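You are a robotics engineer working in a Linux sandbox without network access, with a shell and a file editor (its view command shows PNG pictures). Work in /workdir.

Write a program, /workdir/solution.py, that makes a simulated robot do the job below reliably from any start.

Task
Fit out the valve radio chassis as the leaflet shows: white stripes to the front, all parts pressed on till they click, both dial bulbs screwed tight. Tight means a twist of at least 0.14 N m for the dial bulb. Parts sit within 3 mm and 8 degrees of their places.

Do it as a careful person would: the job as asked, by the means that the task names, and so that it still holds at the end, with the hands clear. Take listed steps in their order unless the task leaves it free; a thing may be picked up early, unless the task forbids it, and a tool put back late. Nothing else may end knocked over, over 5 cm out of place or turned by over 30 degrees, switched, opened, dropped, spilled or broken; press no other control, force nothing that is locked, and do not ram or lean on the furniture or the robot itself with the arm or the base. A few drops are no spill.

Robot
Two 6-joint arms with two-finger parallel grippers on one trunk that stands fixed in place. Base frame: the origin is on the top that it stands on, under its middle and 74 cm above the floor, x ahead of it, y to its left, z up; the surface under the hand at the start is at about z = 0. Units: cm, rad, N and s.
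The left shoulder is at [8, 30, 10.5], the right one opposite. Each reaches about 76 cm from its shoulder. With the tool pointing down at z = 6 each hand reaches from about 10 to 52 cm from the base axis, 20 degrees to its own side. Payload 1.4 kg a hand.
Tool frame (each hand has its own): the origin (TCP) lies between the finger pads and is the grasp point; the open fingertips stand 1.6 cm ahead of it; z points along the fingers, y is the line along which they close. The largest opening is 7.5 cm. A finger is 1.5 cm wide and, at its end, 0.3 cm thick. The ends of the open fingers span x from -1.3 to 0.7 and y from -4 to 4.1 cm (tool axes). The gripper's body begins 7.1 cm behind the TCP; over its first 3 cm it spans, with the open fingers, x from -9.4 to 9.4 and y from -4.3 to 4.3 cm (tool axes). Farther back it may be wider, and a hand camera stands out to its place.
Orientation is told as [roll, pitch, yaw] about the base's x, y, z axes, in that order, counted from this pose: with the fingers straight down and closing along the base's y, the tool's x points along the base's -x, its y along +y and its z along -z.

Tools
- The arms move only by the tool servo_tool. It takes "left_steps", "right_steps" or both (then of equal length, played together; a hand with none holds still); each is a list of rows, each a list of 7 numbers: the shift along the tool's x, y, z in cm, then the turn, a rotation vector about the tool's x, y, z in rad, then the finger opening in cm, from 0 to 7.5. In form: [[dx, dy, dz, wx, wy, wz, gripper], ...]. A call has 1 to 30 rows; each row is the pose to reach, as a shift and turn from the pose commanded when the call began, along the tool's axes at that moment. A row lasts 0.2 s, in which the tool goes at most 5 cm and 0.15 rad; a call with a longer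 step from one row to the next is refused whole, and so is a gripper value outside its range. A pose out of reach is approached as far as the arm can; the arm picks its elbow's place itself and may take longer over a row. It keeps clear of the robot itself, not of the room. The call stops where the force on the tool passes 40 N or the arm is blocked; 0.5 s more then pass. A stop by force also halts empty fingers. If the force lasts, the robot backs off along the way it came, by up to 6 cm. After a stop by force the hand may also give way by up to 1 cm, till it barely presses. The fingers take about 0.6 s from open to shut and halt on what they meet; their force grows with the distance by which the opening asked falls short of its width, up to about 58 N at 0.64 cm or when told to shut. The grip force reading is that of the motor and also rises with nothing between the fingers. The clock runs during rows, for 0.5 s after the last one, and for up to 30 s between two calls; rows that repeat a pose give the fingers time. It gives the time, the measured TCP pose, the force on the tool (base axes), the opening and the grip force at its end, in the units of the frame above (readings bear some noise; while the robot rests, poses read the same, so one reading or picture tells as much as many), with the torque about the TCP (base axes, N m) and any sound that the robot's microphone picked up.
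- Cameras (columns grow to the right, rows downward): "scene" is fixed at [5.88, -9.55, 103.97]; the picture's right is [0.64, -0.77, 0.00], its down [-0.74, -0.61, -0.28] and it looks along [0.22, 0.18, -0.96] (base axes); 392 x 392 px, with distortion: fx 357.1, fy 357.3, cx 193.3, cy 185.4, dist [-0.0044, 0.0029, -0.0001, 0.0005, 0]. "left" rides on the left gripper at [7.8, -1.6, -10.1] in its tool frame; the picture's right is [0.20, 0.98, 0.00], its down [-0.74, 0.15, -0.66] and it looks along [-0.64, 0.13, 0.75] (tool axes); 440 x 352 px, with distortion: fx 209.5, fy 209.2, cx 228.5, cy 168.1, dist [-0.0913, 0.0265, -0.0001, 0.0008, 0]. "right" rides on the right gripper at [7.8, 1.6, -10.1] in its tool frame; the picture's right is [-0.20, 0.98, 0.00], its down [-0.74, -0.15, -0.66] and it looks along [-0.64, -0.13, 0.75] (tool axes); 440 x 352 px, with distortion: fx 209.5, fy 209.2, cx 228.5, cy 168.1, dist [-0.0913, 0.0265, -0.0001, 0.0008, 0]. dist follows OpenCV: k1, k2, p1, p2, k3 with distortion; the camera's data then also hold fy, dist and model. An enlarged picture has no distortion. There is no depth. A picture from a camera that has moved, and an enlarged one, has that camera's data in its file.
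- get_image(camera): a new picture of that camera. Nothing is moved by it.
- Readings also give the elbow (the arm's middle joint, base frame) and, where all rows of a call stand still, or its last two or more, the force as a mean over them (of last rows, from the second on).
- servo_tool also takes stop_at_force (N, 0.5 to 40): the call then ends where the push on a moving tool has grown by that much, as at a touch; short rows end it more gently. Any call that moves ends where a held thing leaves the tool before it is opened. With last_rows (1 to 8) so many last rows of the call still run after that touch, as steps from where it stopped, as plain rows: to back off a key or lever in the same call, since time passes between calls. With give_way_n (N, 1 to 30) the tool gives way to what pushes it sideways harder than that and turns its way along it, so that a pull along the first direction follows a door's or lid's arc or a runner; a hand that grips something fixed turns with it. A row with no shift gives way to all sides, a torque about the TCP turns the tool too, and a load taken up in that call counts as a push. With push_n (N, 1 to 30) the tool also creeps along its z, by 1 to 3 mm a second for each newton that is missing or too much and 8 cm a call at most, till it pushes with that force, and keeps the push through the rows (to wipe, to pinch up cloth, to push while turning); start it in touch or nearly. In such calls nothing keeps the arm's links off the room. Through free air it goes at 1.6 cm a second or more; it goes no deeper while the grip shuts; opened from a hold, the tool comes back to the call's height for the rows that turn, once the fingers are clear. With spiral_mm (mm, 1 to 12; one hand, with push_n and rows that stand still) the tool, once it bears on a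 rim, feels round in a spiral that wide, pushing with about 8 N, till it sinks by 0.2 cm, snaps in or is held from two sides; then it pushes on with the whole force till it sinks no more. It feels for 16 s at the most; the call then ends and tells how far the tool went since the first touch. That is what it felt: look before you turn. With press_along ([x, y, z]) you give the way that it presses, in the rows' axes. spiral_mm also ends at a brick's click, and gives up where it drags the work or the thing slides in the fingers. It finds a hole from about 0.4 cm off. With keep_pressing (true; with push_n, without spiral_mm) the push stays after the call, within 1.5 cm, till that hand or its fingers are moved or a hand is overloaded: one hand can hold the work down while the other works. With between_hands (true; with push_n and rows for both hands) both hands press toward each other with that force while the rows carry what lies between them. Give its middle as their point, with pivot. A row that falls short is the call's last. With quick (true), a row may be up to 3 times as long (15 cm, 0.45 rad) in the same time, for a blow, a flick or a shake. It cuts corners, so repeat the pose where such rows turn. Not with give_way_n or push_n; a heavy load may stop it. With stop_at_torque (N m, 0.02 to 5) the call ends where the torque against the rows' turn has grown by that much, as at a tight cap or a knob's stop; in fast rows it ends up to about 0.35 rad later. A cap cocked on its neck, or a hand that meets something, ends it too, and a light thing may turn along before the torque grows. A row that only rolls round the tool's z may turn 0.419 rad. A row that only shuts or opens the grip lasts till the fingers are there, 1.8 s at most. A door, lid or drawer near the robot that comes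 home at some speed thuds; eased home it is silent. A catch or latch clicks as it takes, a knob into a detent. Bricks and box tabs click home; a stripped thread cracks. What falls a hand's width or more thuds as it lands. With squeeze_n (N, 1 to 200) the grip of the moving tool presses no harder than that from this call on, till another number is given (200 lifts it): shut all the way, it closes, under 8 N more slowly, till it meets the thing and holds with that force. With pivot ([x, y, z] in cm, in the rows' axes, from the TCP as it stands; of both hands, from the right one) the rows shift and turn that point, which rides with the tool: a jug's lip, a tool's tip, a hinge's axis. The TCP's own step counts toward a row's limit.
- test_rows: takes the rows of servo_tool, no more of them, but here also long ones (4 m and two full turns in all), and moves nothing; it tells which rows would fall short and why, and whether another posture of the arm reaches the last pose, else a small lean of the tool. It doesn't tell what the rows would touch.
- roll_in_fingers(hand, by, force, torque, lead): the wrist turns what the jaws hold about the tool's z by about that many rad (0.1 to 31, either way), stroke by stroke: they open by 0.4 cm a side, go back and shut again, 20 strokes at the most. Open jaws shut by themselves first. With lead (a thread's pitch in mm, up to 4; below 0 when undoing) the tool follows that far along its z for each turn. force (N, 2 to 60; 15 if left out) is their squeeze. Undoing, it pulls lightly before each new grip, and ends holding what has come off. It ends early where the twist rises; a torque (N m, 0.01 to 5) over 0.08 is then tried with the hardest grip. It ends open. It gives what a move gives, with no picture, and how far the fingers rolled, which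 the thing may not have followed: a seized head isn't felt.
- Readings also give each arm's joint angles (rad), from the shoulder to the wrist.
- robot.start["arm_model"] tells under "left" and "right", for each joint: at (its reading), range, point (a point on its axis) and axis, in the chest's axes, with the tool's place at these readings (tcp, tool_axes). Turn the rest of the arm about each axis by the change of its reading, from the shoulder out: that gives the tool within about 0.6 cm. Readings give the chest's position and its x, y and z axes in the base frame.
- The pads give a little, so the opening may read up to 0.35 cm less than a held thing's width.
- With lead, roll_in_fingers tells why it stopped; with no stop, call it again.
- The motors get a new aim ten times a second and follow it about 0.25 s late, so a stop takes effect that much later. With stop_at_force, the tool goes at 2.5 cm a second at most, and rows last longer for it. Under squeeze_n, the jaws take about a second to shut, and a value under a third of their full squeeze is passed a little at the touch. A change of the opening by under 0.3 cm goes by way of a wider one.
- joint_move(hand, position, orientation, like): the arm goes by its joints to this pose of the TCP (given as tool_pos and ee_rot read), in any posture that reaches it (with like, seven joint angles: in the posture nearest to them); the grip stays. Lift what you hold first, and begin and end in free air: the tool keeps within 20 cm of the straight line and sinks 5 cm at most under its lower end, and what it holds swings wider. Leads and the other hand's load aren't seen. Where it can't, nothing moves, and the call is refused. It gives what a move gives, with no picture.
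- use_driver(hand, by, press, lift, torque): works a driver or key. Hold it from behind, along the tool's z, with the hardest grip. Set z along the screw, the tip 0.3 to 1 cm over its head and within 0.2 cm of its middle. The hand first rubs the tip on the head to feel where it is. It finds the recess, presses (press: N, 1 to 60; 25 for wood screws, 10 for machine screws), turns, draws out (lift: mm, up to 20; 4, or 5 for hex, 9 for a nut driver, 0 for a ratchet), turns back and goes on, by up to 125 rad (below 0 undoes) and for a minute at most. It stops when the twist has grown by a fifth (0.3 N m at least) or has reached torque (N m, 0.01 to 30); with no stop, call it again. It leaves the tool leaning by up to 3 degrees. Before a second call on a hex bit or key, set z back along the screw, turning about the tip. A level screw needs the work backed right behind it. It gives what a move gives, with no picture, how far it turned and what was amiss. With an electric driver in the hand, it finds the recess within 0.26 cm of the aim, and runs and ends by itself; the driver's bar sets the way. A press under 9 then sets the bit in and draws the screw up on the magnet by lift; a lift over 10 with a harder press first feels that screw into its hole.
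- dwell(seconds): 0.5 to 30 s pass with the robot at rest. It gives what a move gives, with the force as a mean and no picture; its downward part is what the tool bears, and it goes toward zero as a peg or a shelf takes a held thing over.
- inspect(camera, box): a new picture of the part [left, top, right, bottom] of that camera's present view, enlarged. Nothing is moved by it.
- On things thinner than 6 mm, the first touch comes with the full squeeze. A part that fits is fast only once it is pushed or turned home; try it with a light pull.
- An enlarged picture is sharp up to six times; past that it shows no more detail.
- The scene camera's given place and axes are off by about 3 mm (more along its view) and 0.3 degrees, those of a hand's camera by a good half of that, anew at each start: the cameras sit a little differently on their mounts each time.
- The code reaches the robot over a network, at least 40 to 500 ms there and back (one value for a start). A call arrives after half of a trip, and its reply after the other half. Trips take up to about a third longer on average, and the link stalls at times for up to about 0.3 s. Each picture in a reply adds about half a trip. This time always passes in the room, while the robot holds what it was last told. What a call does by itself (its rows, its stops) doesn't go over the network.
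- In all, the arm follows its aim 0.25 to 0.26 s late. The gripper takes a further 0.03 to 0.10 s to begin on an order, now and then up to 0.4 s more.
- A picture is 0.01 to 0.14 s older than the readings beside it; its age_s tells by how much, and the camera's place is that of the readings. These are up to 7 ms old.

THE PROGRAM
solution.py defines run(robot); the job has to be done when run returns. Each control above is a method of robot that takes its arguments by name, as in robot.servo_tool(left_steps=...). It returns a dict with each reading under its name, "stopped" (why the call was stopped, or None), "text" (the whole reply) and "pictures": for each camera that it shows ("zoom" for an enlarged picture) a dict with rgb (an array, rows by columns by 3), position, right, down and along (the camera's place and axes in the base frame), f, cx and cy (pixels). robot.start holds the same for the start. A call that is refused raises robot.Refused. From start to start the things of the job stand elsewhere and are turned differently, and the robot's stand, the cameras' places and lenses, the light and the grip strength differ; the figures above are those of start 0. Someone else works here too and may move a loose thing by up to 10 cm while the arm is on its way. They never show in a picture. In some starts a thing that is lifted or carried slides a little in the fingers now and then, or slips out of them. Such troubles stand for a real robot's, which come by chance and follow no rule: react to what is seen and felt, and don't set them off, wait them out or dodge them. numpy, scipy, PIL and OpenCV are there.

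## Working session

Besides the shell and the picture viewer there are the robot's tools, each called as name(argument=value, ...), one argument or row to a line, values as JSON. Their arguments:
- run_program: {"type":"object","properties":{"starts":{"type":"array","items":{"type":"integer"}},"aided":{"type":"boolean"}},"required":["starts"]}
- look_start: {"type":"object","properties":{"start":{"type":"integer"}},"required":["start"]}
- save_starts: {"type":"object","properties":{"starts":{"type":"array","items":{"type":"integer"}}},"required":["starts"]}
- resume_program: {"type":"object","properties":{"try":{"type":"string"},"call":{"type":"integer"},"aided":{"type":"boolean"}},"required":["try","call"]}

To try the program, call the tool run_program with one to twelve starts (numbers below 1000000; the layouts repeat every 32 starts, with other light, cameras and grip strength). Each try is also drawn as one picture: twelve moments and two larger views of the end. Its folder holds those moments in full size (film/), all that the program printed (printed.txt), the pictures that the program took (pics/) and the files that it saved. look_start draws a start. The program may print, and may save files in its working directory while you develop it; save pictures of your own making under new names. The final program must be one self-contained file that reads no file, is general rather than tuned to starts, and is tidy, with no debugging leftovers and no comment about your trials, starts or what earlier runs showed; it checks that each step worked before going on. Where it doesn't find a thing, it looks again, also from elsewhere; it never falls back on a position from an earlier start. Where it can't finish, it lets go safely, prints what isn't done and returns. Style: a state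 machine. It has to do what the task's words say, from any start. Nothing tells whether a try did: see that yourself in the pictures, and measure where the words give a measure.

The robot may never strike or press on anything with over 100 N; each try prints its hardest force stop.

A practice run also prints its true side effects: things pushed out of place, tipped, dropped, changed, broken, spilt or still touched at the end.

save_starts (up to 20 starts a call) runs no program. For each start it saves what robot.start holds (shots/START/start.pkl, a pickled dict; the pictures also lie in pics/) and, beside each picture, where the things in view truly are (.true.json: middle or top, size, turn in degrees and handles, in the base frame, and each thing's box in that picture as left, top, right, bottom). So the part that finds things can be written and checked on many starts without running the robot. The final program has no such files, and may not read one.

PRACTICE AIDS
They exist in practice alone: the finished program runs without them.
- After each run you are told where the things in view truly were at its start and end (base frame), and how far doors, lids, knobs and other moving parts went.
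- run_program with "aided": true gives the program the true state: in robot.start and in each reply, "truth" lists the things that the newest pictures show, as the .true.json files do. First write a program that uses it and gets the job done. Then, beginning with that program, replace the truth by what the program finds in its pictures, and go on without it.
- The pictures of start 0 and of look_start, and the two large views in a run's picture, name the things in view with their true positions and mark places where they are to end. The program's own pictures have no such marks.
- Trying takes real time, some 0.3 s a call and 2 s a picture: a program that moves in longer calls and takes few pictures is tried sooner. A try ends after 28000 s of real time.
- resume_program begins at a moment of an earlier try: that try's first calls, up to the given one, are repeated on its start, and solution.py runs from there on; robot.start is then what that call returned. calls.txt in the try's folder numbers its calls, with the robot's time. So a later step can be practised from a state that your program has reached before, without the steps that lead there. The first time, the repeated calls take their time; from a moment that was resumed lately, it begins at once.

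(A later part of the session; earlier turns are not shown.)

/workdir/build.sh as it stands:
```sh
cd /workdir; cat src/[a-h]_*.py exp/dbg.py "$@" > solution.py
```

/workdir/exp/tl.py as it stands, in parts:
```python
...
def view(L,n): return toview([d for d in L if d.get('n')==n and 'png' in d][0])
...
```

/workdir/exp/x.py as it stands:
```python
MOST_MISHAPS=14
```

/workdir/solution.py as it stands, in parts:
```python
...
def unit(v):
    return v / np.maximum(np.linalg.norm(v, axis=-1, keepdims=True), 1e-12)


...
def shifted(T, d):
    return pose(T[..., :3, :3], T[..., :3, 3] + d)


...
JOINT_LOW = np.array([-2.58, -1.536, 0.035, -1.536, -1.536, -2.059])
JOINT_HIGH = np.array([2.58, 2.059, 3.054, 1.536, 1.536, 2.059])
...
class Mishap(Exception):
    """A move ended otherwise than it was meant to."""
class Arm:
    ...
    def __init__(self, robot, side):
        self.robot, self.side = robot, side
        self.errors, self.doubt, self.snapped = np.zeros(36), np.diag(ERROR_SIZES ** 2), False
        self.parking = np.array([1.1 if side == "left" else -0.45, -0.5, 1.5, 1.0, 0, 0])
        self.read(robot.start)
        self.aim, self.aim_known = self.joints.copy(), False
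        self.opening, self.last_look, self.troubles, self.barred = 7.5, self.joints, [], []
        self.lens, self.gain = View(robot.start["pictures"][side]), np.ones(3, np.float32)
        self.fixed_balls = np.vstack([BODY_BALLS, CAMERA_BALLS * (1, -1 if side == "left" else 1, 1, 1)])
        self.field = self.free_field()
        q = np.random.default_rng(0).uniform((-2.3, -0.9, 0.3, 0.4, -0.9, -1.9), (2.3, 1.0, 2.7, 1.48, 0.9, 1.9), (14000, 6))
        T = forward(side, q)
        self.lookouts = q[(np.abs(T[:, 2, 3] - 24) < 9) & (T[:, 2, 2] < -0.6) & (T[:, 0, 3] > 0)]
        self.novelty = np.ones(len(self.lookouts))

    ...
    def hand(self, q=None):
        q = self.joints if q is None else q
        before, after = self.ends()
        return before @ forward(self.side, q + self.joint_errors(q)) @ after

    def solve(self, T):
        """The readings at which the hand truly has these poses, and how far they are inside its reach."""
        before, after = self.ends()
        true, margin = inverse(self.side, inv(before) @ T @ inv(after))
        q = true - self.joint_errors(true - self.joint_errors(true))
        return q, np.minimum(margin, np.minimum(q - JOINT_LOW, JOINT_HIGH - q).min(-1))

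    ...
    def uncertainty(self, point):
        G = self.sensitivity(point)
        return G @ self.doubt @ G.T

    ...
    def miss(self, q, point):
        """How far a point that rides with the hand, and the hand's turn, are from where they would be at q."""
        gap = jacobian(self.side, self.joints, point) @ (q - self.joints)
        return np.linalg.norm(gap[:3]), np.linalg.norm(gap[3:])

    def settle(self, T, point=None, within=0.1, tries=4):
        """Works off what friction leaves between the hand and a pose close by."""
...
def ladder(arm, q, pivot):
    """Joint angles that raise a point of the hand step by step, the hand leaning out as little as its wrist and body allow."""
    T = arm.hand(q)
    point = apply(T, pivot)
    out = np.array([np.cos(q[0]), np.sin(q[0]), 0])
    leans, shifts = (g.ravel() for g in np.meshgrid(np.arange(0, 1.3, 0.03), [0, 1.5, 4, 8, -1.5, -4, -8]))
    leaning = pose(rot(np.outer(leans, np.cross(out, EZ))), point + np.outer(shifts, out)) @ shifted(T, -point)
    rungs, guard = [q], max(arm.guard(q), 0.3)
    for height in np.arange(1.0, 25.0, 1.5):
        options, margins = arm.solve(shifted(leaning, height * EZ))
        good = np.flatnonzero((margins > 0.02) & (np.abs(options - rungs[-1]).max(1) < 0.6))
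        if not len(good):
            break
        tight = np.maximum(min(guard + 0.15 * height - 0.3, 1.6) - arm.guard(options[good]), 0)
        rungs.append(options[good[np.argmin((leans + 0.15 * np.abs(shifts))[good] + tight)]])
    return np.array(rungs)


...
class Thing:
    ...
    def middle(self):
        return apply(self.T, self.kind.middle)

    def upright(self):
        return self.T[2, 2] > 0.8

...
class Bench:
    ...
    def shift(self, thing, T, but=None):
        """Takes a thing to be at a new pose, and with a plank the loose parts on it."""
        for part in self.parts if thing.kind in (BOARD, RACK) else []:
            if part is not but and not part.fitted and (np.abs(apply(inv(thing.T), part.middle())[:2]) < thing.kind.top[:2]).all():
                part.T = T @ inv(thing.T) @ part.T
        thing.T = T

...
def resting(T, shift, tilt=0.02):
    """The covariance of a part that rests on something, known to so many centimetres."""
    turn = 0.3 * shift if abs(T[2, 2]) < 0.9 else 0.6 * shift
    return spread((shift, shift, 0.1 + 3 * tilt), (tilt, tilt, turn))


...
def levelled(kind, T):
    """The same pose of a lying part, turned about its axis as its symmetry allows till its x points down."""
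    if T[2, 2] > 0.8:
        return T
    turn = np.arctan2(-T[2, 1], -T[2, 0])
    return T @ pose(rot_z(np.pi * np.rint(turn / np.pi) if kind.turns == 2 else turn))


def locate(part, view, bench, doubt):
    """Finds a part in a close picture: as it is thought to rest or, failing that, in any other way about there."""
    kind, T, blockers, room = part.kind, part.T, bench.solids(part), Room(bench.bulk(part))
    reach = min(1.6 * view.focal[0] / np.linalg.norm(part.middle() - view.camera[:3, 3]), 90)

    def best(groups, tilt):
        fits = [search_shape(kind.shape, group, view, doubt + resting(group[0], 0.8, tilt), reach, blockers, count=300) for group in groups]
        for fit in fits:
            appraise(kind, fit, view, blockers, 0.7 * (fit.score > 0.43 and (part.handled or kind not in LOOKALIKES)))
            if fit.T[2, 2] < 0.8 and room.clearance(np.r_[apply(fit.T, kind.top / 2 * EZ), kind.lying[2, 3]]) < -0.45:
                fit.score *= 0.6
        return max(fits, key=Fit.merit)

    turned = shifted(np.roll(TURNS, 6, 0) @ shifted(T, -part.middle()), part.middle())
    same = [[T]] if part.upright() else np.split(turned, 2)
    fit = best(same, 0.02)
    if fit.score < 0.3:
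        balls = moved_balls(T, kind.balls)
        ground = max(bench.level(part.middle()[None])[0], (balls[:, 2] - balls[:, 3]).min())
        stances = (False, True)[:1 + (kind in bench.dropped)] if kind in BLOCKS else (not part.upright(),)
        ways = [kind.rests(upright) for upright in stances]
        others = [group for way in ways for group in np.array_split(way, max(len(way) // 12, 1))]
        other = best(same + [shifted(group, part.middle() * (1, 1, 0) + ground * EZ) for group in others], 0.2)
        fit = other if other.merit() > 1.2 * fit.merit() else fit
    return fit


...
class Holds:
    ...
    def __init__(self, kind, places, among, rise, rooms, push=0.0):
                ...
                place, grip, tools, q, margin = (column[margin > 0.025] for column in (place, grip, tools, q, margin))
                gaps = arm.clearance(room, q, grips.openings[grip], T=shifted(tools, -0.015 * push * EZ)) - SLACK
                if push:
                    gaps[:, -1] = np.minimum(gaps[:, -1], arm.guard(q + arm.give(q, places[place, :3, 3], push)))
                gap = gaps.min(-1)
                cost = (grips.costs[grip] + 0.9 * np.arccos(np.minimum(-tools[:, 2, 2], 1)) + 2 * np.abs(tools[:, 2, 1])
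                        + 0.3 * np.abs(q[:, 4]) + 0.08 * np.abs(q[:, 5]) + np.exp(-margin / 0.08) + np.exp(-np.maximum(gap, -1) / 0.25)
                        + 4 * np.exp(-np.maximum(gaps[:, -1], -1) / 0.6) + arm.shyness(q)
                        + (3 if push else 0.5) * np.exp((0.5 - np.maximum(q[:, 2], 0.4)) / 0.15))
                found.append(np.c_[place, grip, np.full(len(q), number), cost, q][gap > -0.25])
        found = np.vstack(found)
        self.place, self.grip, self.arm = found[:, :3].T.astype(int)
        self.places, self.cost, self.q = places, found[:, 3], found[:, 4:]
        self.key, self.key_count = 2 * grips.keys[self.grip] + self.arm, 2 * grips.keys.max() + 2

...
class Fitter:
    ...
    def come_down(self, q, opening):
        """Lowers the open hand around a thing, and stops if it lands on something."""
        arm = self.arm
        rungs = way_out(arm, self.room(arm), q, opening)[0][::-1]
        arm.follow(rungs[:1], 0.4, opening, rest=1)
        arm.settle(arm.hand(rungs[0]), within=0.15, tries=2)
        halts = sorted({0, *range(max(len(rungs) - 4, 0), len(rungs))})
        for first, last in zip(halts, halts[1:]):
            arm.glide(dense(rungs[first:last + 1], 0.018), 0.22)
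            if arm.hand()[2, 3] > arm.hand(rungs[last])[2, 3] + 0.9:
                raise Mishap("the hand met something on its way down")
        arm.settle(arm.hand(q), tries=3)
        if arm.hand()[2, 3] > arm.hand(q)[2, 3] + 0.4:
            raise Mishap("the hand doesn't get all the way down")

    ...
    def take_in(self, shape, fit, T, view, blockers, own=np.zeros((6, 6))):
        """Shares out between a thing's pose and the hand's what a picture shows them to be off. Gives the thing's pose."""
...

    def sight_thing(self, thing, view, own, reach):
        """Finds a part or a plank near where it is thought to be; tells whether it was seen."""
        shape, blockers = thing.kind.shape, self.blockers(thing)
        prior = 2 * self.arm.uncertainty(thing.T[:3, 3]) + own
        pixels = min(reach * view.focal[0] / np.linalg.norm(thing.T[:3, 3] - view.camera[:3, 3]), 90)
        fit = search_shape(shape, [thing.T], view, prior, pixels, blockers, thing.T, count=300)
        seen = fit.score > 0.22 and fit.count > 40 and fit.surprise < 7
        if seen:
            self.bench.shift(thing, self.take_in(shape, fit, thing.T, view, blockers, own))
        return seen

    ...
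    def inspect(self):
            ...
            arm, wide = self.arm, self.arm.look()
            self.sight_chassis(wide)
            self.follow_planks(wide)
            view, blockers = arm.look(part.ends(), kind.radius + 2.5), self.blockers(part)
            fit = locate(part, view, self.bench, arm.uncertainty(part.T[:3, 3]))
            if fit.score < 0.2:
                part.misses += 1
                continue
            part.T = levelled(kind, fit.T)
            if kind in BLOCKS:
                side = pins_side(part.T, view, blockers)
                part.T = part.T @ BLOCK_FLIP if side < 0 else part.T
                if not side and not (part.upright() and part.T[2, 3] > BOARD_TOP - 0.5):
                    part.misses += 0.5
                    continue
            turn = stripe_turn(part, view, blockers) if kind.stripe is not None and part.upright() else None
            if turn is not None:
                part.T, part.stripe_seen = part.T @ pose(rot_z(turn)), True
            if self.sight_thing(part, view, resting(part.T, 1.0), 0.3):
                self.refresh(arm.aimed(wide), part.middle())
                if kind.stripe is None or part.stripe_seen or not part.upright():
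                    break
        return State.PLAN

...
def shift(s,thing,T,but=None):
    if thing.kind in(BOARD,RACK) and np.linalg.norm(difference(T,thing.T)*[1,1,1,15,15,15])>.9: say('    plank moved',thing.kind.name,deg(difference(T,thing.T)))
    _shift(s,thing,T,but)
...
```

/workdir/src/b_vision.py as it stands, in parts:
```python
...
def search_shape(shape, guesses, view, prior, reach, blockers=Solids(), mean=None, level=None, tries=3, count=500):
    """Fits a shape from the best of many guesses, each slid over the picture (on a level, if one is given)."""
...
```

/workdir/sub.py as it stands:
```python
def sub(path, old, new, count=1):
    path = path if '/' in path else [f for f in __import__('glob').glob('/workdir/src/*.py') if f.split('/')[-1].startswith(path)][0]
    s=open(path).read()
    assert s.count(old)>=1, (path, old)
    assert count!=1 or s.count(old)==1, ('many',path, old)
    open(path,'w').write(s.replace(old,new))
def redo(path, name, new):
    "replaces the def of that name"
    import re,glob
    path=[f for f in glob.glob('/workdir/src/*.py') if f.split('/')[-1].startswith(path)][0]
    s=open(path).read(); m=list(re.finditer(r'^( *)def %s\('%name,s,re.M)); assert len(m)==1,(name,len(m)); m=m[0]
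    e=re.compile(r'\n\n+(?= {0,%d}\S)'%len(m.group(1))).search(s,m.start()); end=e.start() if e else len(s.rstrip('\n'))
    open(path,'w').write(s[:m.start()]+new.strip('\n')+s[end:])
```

```bash
cd /workdir && cat exp/t41.py exp/tl.py; cat exp/t114.py
```

```text
exec(open('/workdir/exp/tl.py').read())
def descr(kind,g):
    G=grips_on(kind).tools[g]; return ('%.0f' if g<len(grips_on(kind).exact) else 'r%.0f')%(np.degrees(np.arccos(np.clip(-G[2,2],-1,1))))
for n in map(int,sys.argv[1:]):
    b=restore(pickle.load(open(f'tmp/bench{n}.pk','rb'))); rng=np.random.default_rng(n); out=[]; t00=time.process_time()
    for kind,place in [x for s in STEPS for x in s]:
        loose=[p for p in b.parts if p.kind is kind and not p.fitted]
        if not loose: out.append(kind.name+' missing'); continue
        seat=b.chassis@pose(p=place); p=min(loose,key=lambda p:np.linalg.norm(p.middle()-seat[:3,3])); log=''; p.T=levelled(kind,p.T)
        if kind.turns==1 and p.upright(): p.T=p.T@pose(rot_z(rng.uniform(0,6.3)))
        for a in arms: a.troubles=[]
        hop=0; final=False; first=None
        while hop<5 and not final:
            p.stripe_seen=p.upright(); hop+=1
            rooms={a:Room(b.bulk(p)+o.bulk(o.parking)) for a,o in(arms,arms[::-1])}; full={a:Room(b.bulk()+o.bulk(o.parking)) for a,o in(arms,arms[::-1])}
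            pl=Plan(p,seat,b,rooms); first=first or pl.cost; ok=False; G=pl.grips
            if pl.cost==np.inf: log+=' INF starts %d seats %d'%(len(pl.starts.key),len(pl.seats.key)); break
            for a,g in pl.picks():
                q=a.solve(p.T@G.tools[g])[0]; rungs,room=way_out(a,full[a],q,G.openings[g]); a.joints=a.parking.copy()
                if room>-.15 and route(a,full[a],rungs[-1],7.5) is not None: ok=True; break
                a.troubles.append(q); log+='w' if room<=-.15 else 'r'
            if not ok: continue
            a.joints=a.solve(shifted(p.T,(kind.lift+.2)*EZ)@G.tools[g])[0]; hold=inv(G.tools[g])
            for goal,final,plank in pl.goals(a,g):
                q=a.solve(shifted(goal,((kind.rise if final else kind.tail)+.6)*EZ)@G.tools[g])[0]
                if route(a,rooms[a],q,G.widths[g],moved_balls(hold,kind.balls)) is not None: p.T=goal; break
                a.troubles.append(q); log+='c'
            else: final=False; log+='B'; continue
            log+=' %s%s%s'%(a.side[0].upper(),descr(kind,g),'' if final else '>'+('slot' if plank else 'T' if goal[2,3]>8 else 'P' if 2.5<goal[2,3]<3.1 else 'm'))
        p.T=seat; p.fitted=True
        if not final or first>5.5 or 'block' in kind.name and hop>1 or hop>2 or any(c in log.split(' ')[0] for c in 'wrc'): out.append(''.join(w[:3] for w in kind.name.split())+' %.0f'%first+log+('' if final else ' FAIL'))
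    print(n,'%.0fs'%(time.process_time()-t00),*out,sep=' | ',flush=True)
exec(open('/workdir/dev.py').read()); load_src()
KN={k.name:k for k in KIT}
class Rb: start=pickle.load(open('/workdir/shots/0/start.pkl','rb'))
arms=[Arm(Rb,s) for s in('left','right')]
def restore(d):
    b=Bench(); b.chassis=d['chassis']; b.surveyed=True; b.furniture=[Thing(FURNITURE[i],T) for i,T in d['furniture']]; b.parts=[Thing(KN[k],T) for k,T,_ in d['parts']]
    for p,(_,_,f) in zip(b.parts,d['parts']): p.fitted=bool(f)
    for a,s in zip(arms,d.get('arms',[])): a.errors,a.doubt,a.joints,a.gain,a.width=s['errors'],s['doubt'],s['joints'],s['gain'],s['width']; a.aim=a.joints
    return b
def load(run,n): return list(stream('/workdir/runs/%s_start%d'%(run,n)))
def snap(L,call): return restore([d for d in L if d['name']=='snap' and d['call']<=call][-1])
def view(L,n): return toview([d for d in L if d.get('n')==n and 'png' in d][0])
def callpath(L,c):
    C=[d for d in L if d['name']=='call']; k=[i for i,d in enumerate(C) if d['call']==c][0]; d=C[k]
    side=[s for s in('left','right') if s+'_steps' in d['kw']][0]; rows=np.array(d['kw'][side+'_steps'])
    T=pose_from_reading(side,C[k-1]['r'])@pose(rot(rows[:,3:6]),rows[:,:3]); return arms[side=='right'],inverse(side,T)[0],rows[:,6],d
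def tilt(T): return np.degrees([np.arctan2(T[1,0],T[0,0]),np.arccos(np.clip(T[2,2],-1,1))]).round(0)
NAMES=['f%d'%(i//2) for i in range(2*len(FINGER_BALLS))]+['body%d'%i for i in range(len(BODY_BALLS))]+['cam%d'%i for i in range(3)]+['yawm','wrist','f25','f50','f75','elbow','guard']
def save(ims,c=2,path='/workdir/tmp/s.png'):
    h,w=ims[0].shape[:2]; ims=[cv2.resize(i,(w,h)) for i in ims]
    while len(ims)%c: ims.append(ims[0]*0)
    cv2.imwrite(path,np.vstack([np.hstack(ims[i:i+c]) for i in range(0,len(ims),c)]))
exec(open('/workdir/exp/tl.py').read())
import sys
tot=bad=0
for p in sorted(glob.glob('runs/%s_*'%sys.argv[1])):
    n=int(p.split('start')[1]); b=None
    for d in stream('/workdir/'+p):
        if d['name']=='snap': b=restore(d)
        if 'png' not in d or d['name'] not in('approach','inspect') or b is None: continue
        for k,T in d['fits']:
            if k not in KN: continue
            kind=KN[k]; v=toview(d)
            me=min(b.parts,key=lambda t:np.linalg.norm(t.T[:3,3]-T[:3,3])+9*(t.kind is not kind)); bl=b.solids(me)
            pr=spread(0.8,(0.04,0.04,0.1))
            f0=fit_shape(kind.shape,T,[v],spread(0.02,0.003),(3,2),bl,count=300)
            ray=unit(apply(T,kind.middle)-v.camera[:3,3]); dist=np.linalg.norm(apply(T,kind.middle)-v.camera[:3,3])
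            f=search_shape(kind.shape,[shifted(T,s*dist*ray) for s in(-.1,-.05,0,.05,.1)],v,pr,25,bl,T,tries=5,count=300)
            tot+=1; dm=apply(f.T,kind.middle)-apply(T,kind.middle)
            if f.score>f0.score+0.07 and np.linalg.norm(dm)>0.25:
                bad+=1; print(n,d['n'],d['name'],k,'%.2f -> %.2f'%(f0.score,f.score),dm.round(2),'along %.2f'%(dm@ray),'dist %.0f'%dist,flush=True)
print(tot,bad)
```

```bash
cd /workdir && cat > tmp/e113.py <<'EOF'
from sub import *
sub('d', "return q, np.minimum(margin, np.minimum(q - JOINT_LOW, JOINT_HIGH - q).min(-1))",
 """inside = np.minimum(np.minimum(q, true + 0.03) - JOINT_LOW, JOINT_HIGH - np.maximum(q, true - 0.03))
        return q, np.minimum(margin, inside.min(-1))""")
sub('d', "uniform((-2.3, -0.9, 0.3, 0.4, -0.9, -1.9)", "uniform((-2.3, -0.9, 0.65, 0.4, -0.9, -1.9)")
sub('g', "+ (3 if push else 0.5) * np.exp((0.5 - np.maximum(q[:, 2], 0.4)) / 0.15))", "+ (3 if push else 2) * np.exp((0.5 - np.maximum(q[:, 2], 0.4)) / 0.18))")
sub('e', """        rungs.append(options[good[np.argmin((leans + 0.15 * np.abs(shifts))[good] + tight)]])""",
"""        stretched = 3 * np.maximum(min(q[2], 0.8) - options[good, 2], 0)
        rungs.append(options[good[np.argmin((leans + 0.15 * np.abs(shifts))[good] + tight + stretched)]])""")
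sub('h', """        arm.settle(arm.hand(rungs[0]), within=0.15, tries=2)
""", """        arm.settle(arm.hand(rungs[0]), within=0.15, tries=2)
        if arm.miss(rungs[0], arm.hand()[:3, 3])[0] > 0.8:
            raise Mishap("the hand doesn't get over the thing")
""")
sub('f', '''def locate(part, view, bench, doubt):''', '''def at_depths(T, view):
    """A pose, and the same a little nearer to the camera and a little farther from it."""
    return shifted(T, np.outer([0, -0.04, 0.04, -0.08, 0.08], T[:3, 3] - view.camera[:3, 3]))


def locate(part, view, bench, doubt):''')
sub('f', "same = [[T]] if part.upright() else", "same = [at_depths(T, view)] if part.upright() else")
redo('h', 'sight_thing', '''
    def sight_thing(self, thing, view, own, reach, guess=None):
        """Finds a part or a plank near where it is thought to be, or near a guess; tells whether it was seen."""
        shape, blockers = thing.kind.shape, self.blockers(thing)
        prior = 2 * self.arm.uncertainty(thing.T[:3, 3]) + own
        pixels = min(reach * view.focal[0] / np.linalg.norm(thing.T[:3, 3] - view.camera[:3, 3]), 90)
        guesses = at_depths(thing.T if guess is None else guess, view)
        fit = search_shape(shape, guesses, view, prior, pixels, blockers, thing.T, tries=5, count=300)
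        seen = fit.score > 0.22 and fit.count > 40 and fit.surprise < 7
        if seen:
            self.bench.shift(thing, self.take_in(shape, fit, thing.T, view, blockers, own))
        return seen
''')
sub('h', """            part.T = levelled(kind, fit.T)
""", """            level, stance = part.middle()[2], part.T[2, 2]
            part.T = levelled(kind, fit.T)
""")
sub('h', """            if self.sight_thing(part, view, resting(part.T, 1.0), 0.3):
""", """            guess, rise = part.T, part.middle()[2] - level
            if abs(rise) < 1.2 and abs(abs(part.T[2, 2]) - abs(stance)) < 0.12:
                # It rests as it was thought to, so its height is known better than the picture tells it.
                ray = unit(part.middle() - view.camera[:3, 3])
                part.T = shifted(guess, -rise * ray / min(ray[2], -0.5))
            if not self.sight_thing(part, view, resting(part.T, 1.0), 0.3, guess):
                part.T = guess
            else:
""")
EOF
PYTHONPATH=. python tmp/e113.py && sh build.sh exp/x.py && python lint.py solution.py; grep -n "def fit_shape" -A62 src/b_vision.py; grep -n "def merit" -A4 src/b_vision.py
```

```text
undefined set()
unknown attrs set()
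unused ['__add__', '__getattr__', 'approach', 'calibrate', 'carry', 'check', 'choose', 'find_chassis', 'finish', 'insert', 'plan', 'press', 'recover', 'release', 'screw', 'set_down', 'survey']
long lines [686, 922, 1390, 1827, 2571, 2576, 2583, 2584, 2591, 2600, 2619, 2620, 2624, 2625, 2632, 2641, 2650, 2675]
347:def fit_shape(shape, T, views, prior, reaches=(8, 5, 3, 2), blockers=Solids(), mean=None, count=500):
348-    """Draws a shape's edges onto those of the pictures. The score tells what share of them was found."""
349-    mean = T if mean is None else mean
350-    stiffness = np.linalg.inv(prior)
351-    for reach in reaches:
352-        found, total, seen = [], 0.0, 0
353-        for view in views:
354-            index, along, tones, weights = shape.outline(view, T, blockers, count)
355-            if len(index):
356-                local, tangents = shape.points(index, along)
357-                pixels, normals = view.normals(apply(T, local), tangents @ T[:3, :3].T)
358-                offsets, clear = view.nearest_edges(pixels, normals, tones, reach)
359-                found.append((view, local, pixels + offsets[:, None] * normals, normals, clear * weights))
360-                total, seen = total + weights.sum(), seen + len(index)
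361-        if seen < 12:
362-            return Fit(T)
363-        for width in (max(0.6 * reach, 0.8), max(0.35 * reach, 0.6), max(0.2 * reach, 0.5)):
364-            information, pull, score = np.zeros((6, 6)), np.zeros(6), 0.0
365-            for view, local, targets, normals, weights in found:
366-                points = apply(T, local)
367-                pixels = view.project(points)[0]
368-                slope = ((view.project(points + 0.001 * np.eye(3)[:, None])[0] - pixels) * normals).sum(2).T * 1000
369-                rows = np.hstack([slope, np.cross(points - T[:3, 3], slope)])
370-                gaps = ((targets - pixels) * normals).sum(1)
371-                trust = weights / (1 + (gaps / width) ** 2) ** 2 / (6 * width ** 2)
372-                information += rows.T @ (rows * trust[:, None])
373-                pull += rows.T @ (trust * gaps)
374-                score += (weights * np.exp(-0.5 * (gaps / 0.9) ** 2)).sum()
375-            T = nudged(T, np.linalg.solve(information + stiffness, pull - stiffness @ difference(T, mean)))
376-    off = difference(T, mean)
377-    return Fit(T, information, score / total, seen, float(np.sqrt(off @ stiffness @ off)))
378-
379-
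380-def best_shifts(shape, T, view, reach, blockers=Solids(), count=300, keep=1):
381-    """The shifts in the picture, up to so many pixels, at which the shape's outline meets the most edges."""
382-    index, along, _, weights = shape.outline(view, T, blockers, count)
383-    if len(index) < 12:
384-        return []
385-    local, tangents = shape.points(index, along)
386-    pixels, normals = view.normals(apply(T, local), tangents @ T[:3, :3].T)
387-    direction = np.rint(np.arctan2(normals[:, 1], normals[:, 0]) * 8 / np.pi).astype(int) % 8
388-    maps, reach = view.edge_maps(), int(reach)
389-    total = np.zeros((2 * reach + 1, 2 * reach + 1), np.float32)
390-    for d, (x, y), weight in zip(direction, np.rint(pixels).astype(int), weights):
391-        x0, y0 = max(x - reach, 0), max(y - reach, 0)
392-        window = maps[d, y0:y + reach + 1, x0:x + reach + 1]
393-        top, left = y0 - y + reach, x0 - x + reach
394-        total[top:top + window.shape[0], left:left + window.shape[1]] += weight * window
395-    total = cv2.GaussianBlur(total / np.float32(weights.sum()), (0, 0), 1.0)
396-    ys, xs = np.nonzero(total >= cv2.dilate(total, np.ones((7, 7))))
397-    order = np.argsort(-total[ys, xs])[:keep]
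398-    middle = pixels.mean(0)
399-    return [(float(total[y, x]), middle, middle + (x - reach, y - reach)) for y, x in zip(ys[order], xs[order])]
400-
401-
402-def search_shape(shape, guesses, view, prior, reach, blockers=Solids(), mean=None, level=None, tries=3, count=500):
403-    """Fits a shape from the best of many guesses, each slid over the picture (on a level, if one is given)."""
404-    starts = []
405-    eye = view.camera[:3, 3]
406-    for T in guesses:
407-        for value, old, new in best_shifts(shape, T, view, reach, blockers, keep=2):
408-            if level is None:
409-                a, b = view.rays([old, new])
342:    def merit(self):
343-        """The score, counting for less where few edges were in sight."""
344-        return self.score * np.sqrt(self.count)
345-
346-
```

```bash
cd /workdir && ls tmp/bench*.pk | tr '\n' ' '; grep -q barred_on exp/t41.py || sed -i '1a for a in arms: a.barred_on=lambda p:None' exp/t41.py; (timeout 560 python exp/t41.py 0 2 4 6 8 10 14 > tmp/o1.txt 2>&1 &) ; timeout 560 python exp/t41.py 1 3 5 7 9 15 18 > tmp/o2.txt 2>&1; sleep 15; cat tmp/o1.txt tmp/o2.txt | cut -c1-330
```

```text
tmp/bench0.pk tmp/bench1.pk tmp/bench10.pk tmp/bench12.pk tmp/bench13.pk tmp/bench14.pk tmp/bench15.pk tmp/bench16.pk tmp/bench17.pk tmp/bench18.pk tmp/bench19.pk tmp/bench2.pk tmp/bench20.pk tmp/bench21.pk tmp/bench22.pk tmp/bench23.pk tmp/bench24.pk tmp/bench26.pk tmp/bench27.pk tmp/bench28.pk tmp/bench29.pk tmp/bench3.pk tmp/bench30.pk tmp/bench31.pk tmp/bench4.pk tmp/bench5.pk tmp/bench6.pk tmp/bench7.pk tmp/bench8.pk tmp/bench9.pk 0 | 33s | orablo 8 R70>T L20 | creblo 6 R70>T R30 | cap 6 L90>m L40 | cap 6 L90>m L44
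2 | 25s | orablo 7 L110>P L70 | creblo 9w L90>T L20 | cap 6 L110>m L55
4 | 33s | orablo 7 R90>T L30 | creblo 7 R90>T R20 | cap 9 Lr78>m L55 | cap 7 L90>m L55
6 | 29s | orablo 11 Rr95>P L55 | creblo 7 L70>T L20 | cap 6 L90>m L55
8 | 34s | orablo 12 Rr83>T L20 | creblo 12 Rr128>T L30
10 | 29s | orablo 6 L90>P L48 | creblo 7 L90>T L40
14 | 16s | dial bulb missing | brown knob missing | black knob missing | orablo 5 L90>P L48 | cream block missing | capacitor missing | purple coil missing | yellow coil missing | black valve missing | clear valve missing | screening can missing
1 | 27s | orablo 8 R55>T L20 | creblo 5 L90>m L55 | cap 9 Lr119>m R55
3 | 31s | orablo 7 L70>T L20 | creblo 7 R70>T R20 | cap 9 Lr97>m L55
5 | 30s | orablo 7 L48>slot L0 | creblo 7 R70>T R20 | cap 8 Lr92>m L55
7 | 40s | orablo 8 L70>T L30 | creblo 7 L110>T R30 | cap 9 Lr99>m L70 | grecoi 10 Rr111>m L44>m L0
9 | 37s | orablo 8ww R90>P L40>slot L20 | creblo 8 R90>T R30 | cap 6 L110>m R55 | cap 7 L90>m L55
15 | 28s | orablo 23 Rr90>P R48>slot L20 | creblo 7 R70>T R20 | cap 6 L90>m R55
18 | 28s | orablo 8 L90>m L55 | creblo 8 L70>T L20 | cap 6 L90>m L55
```

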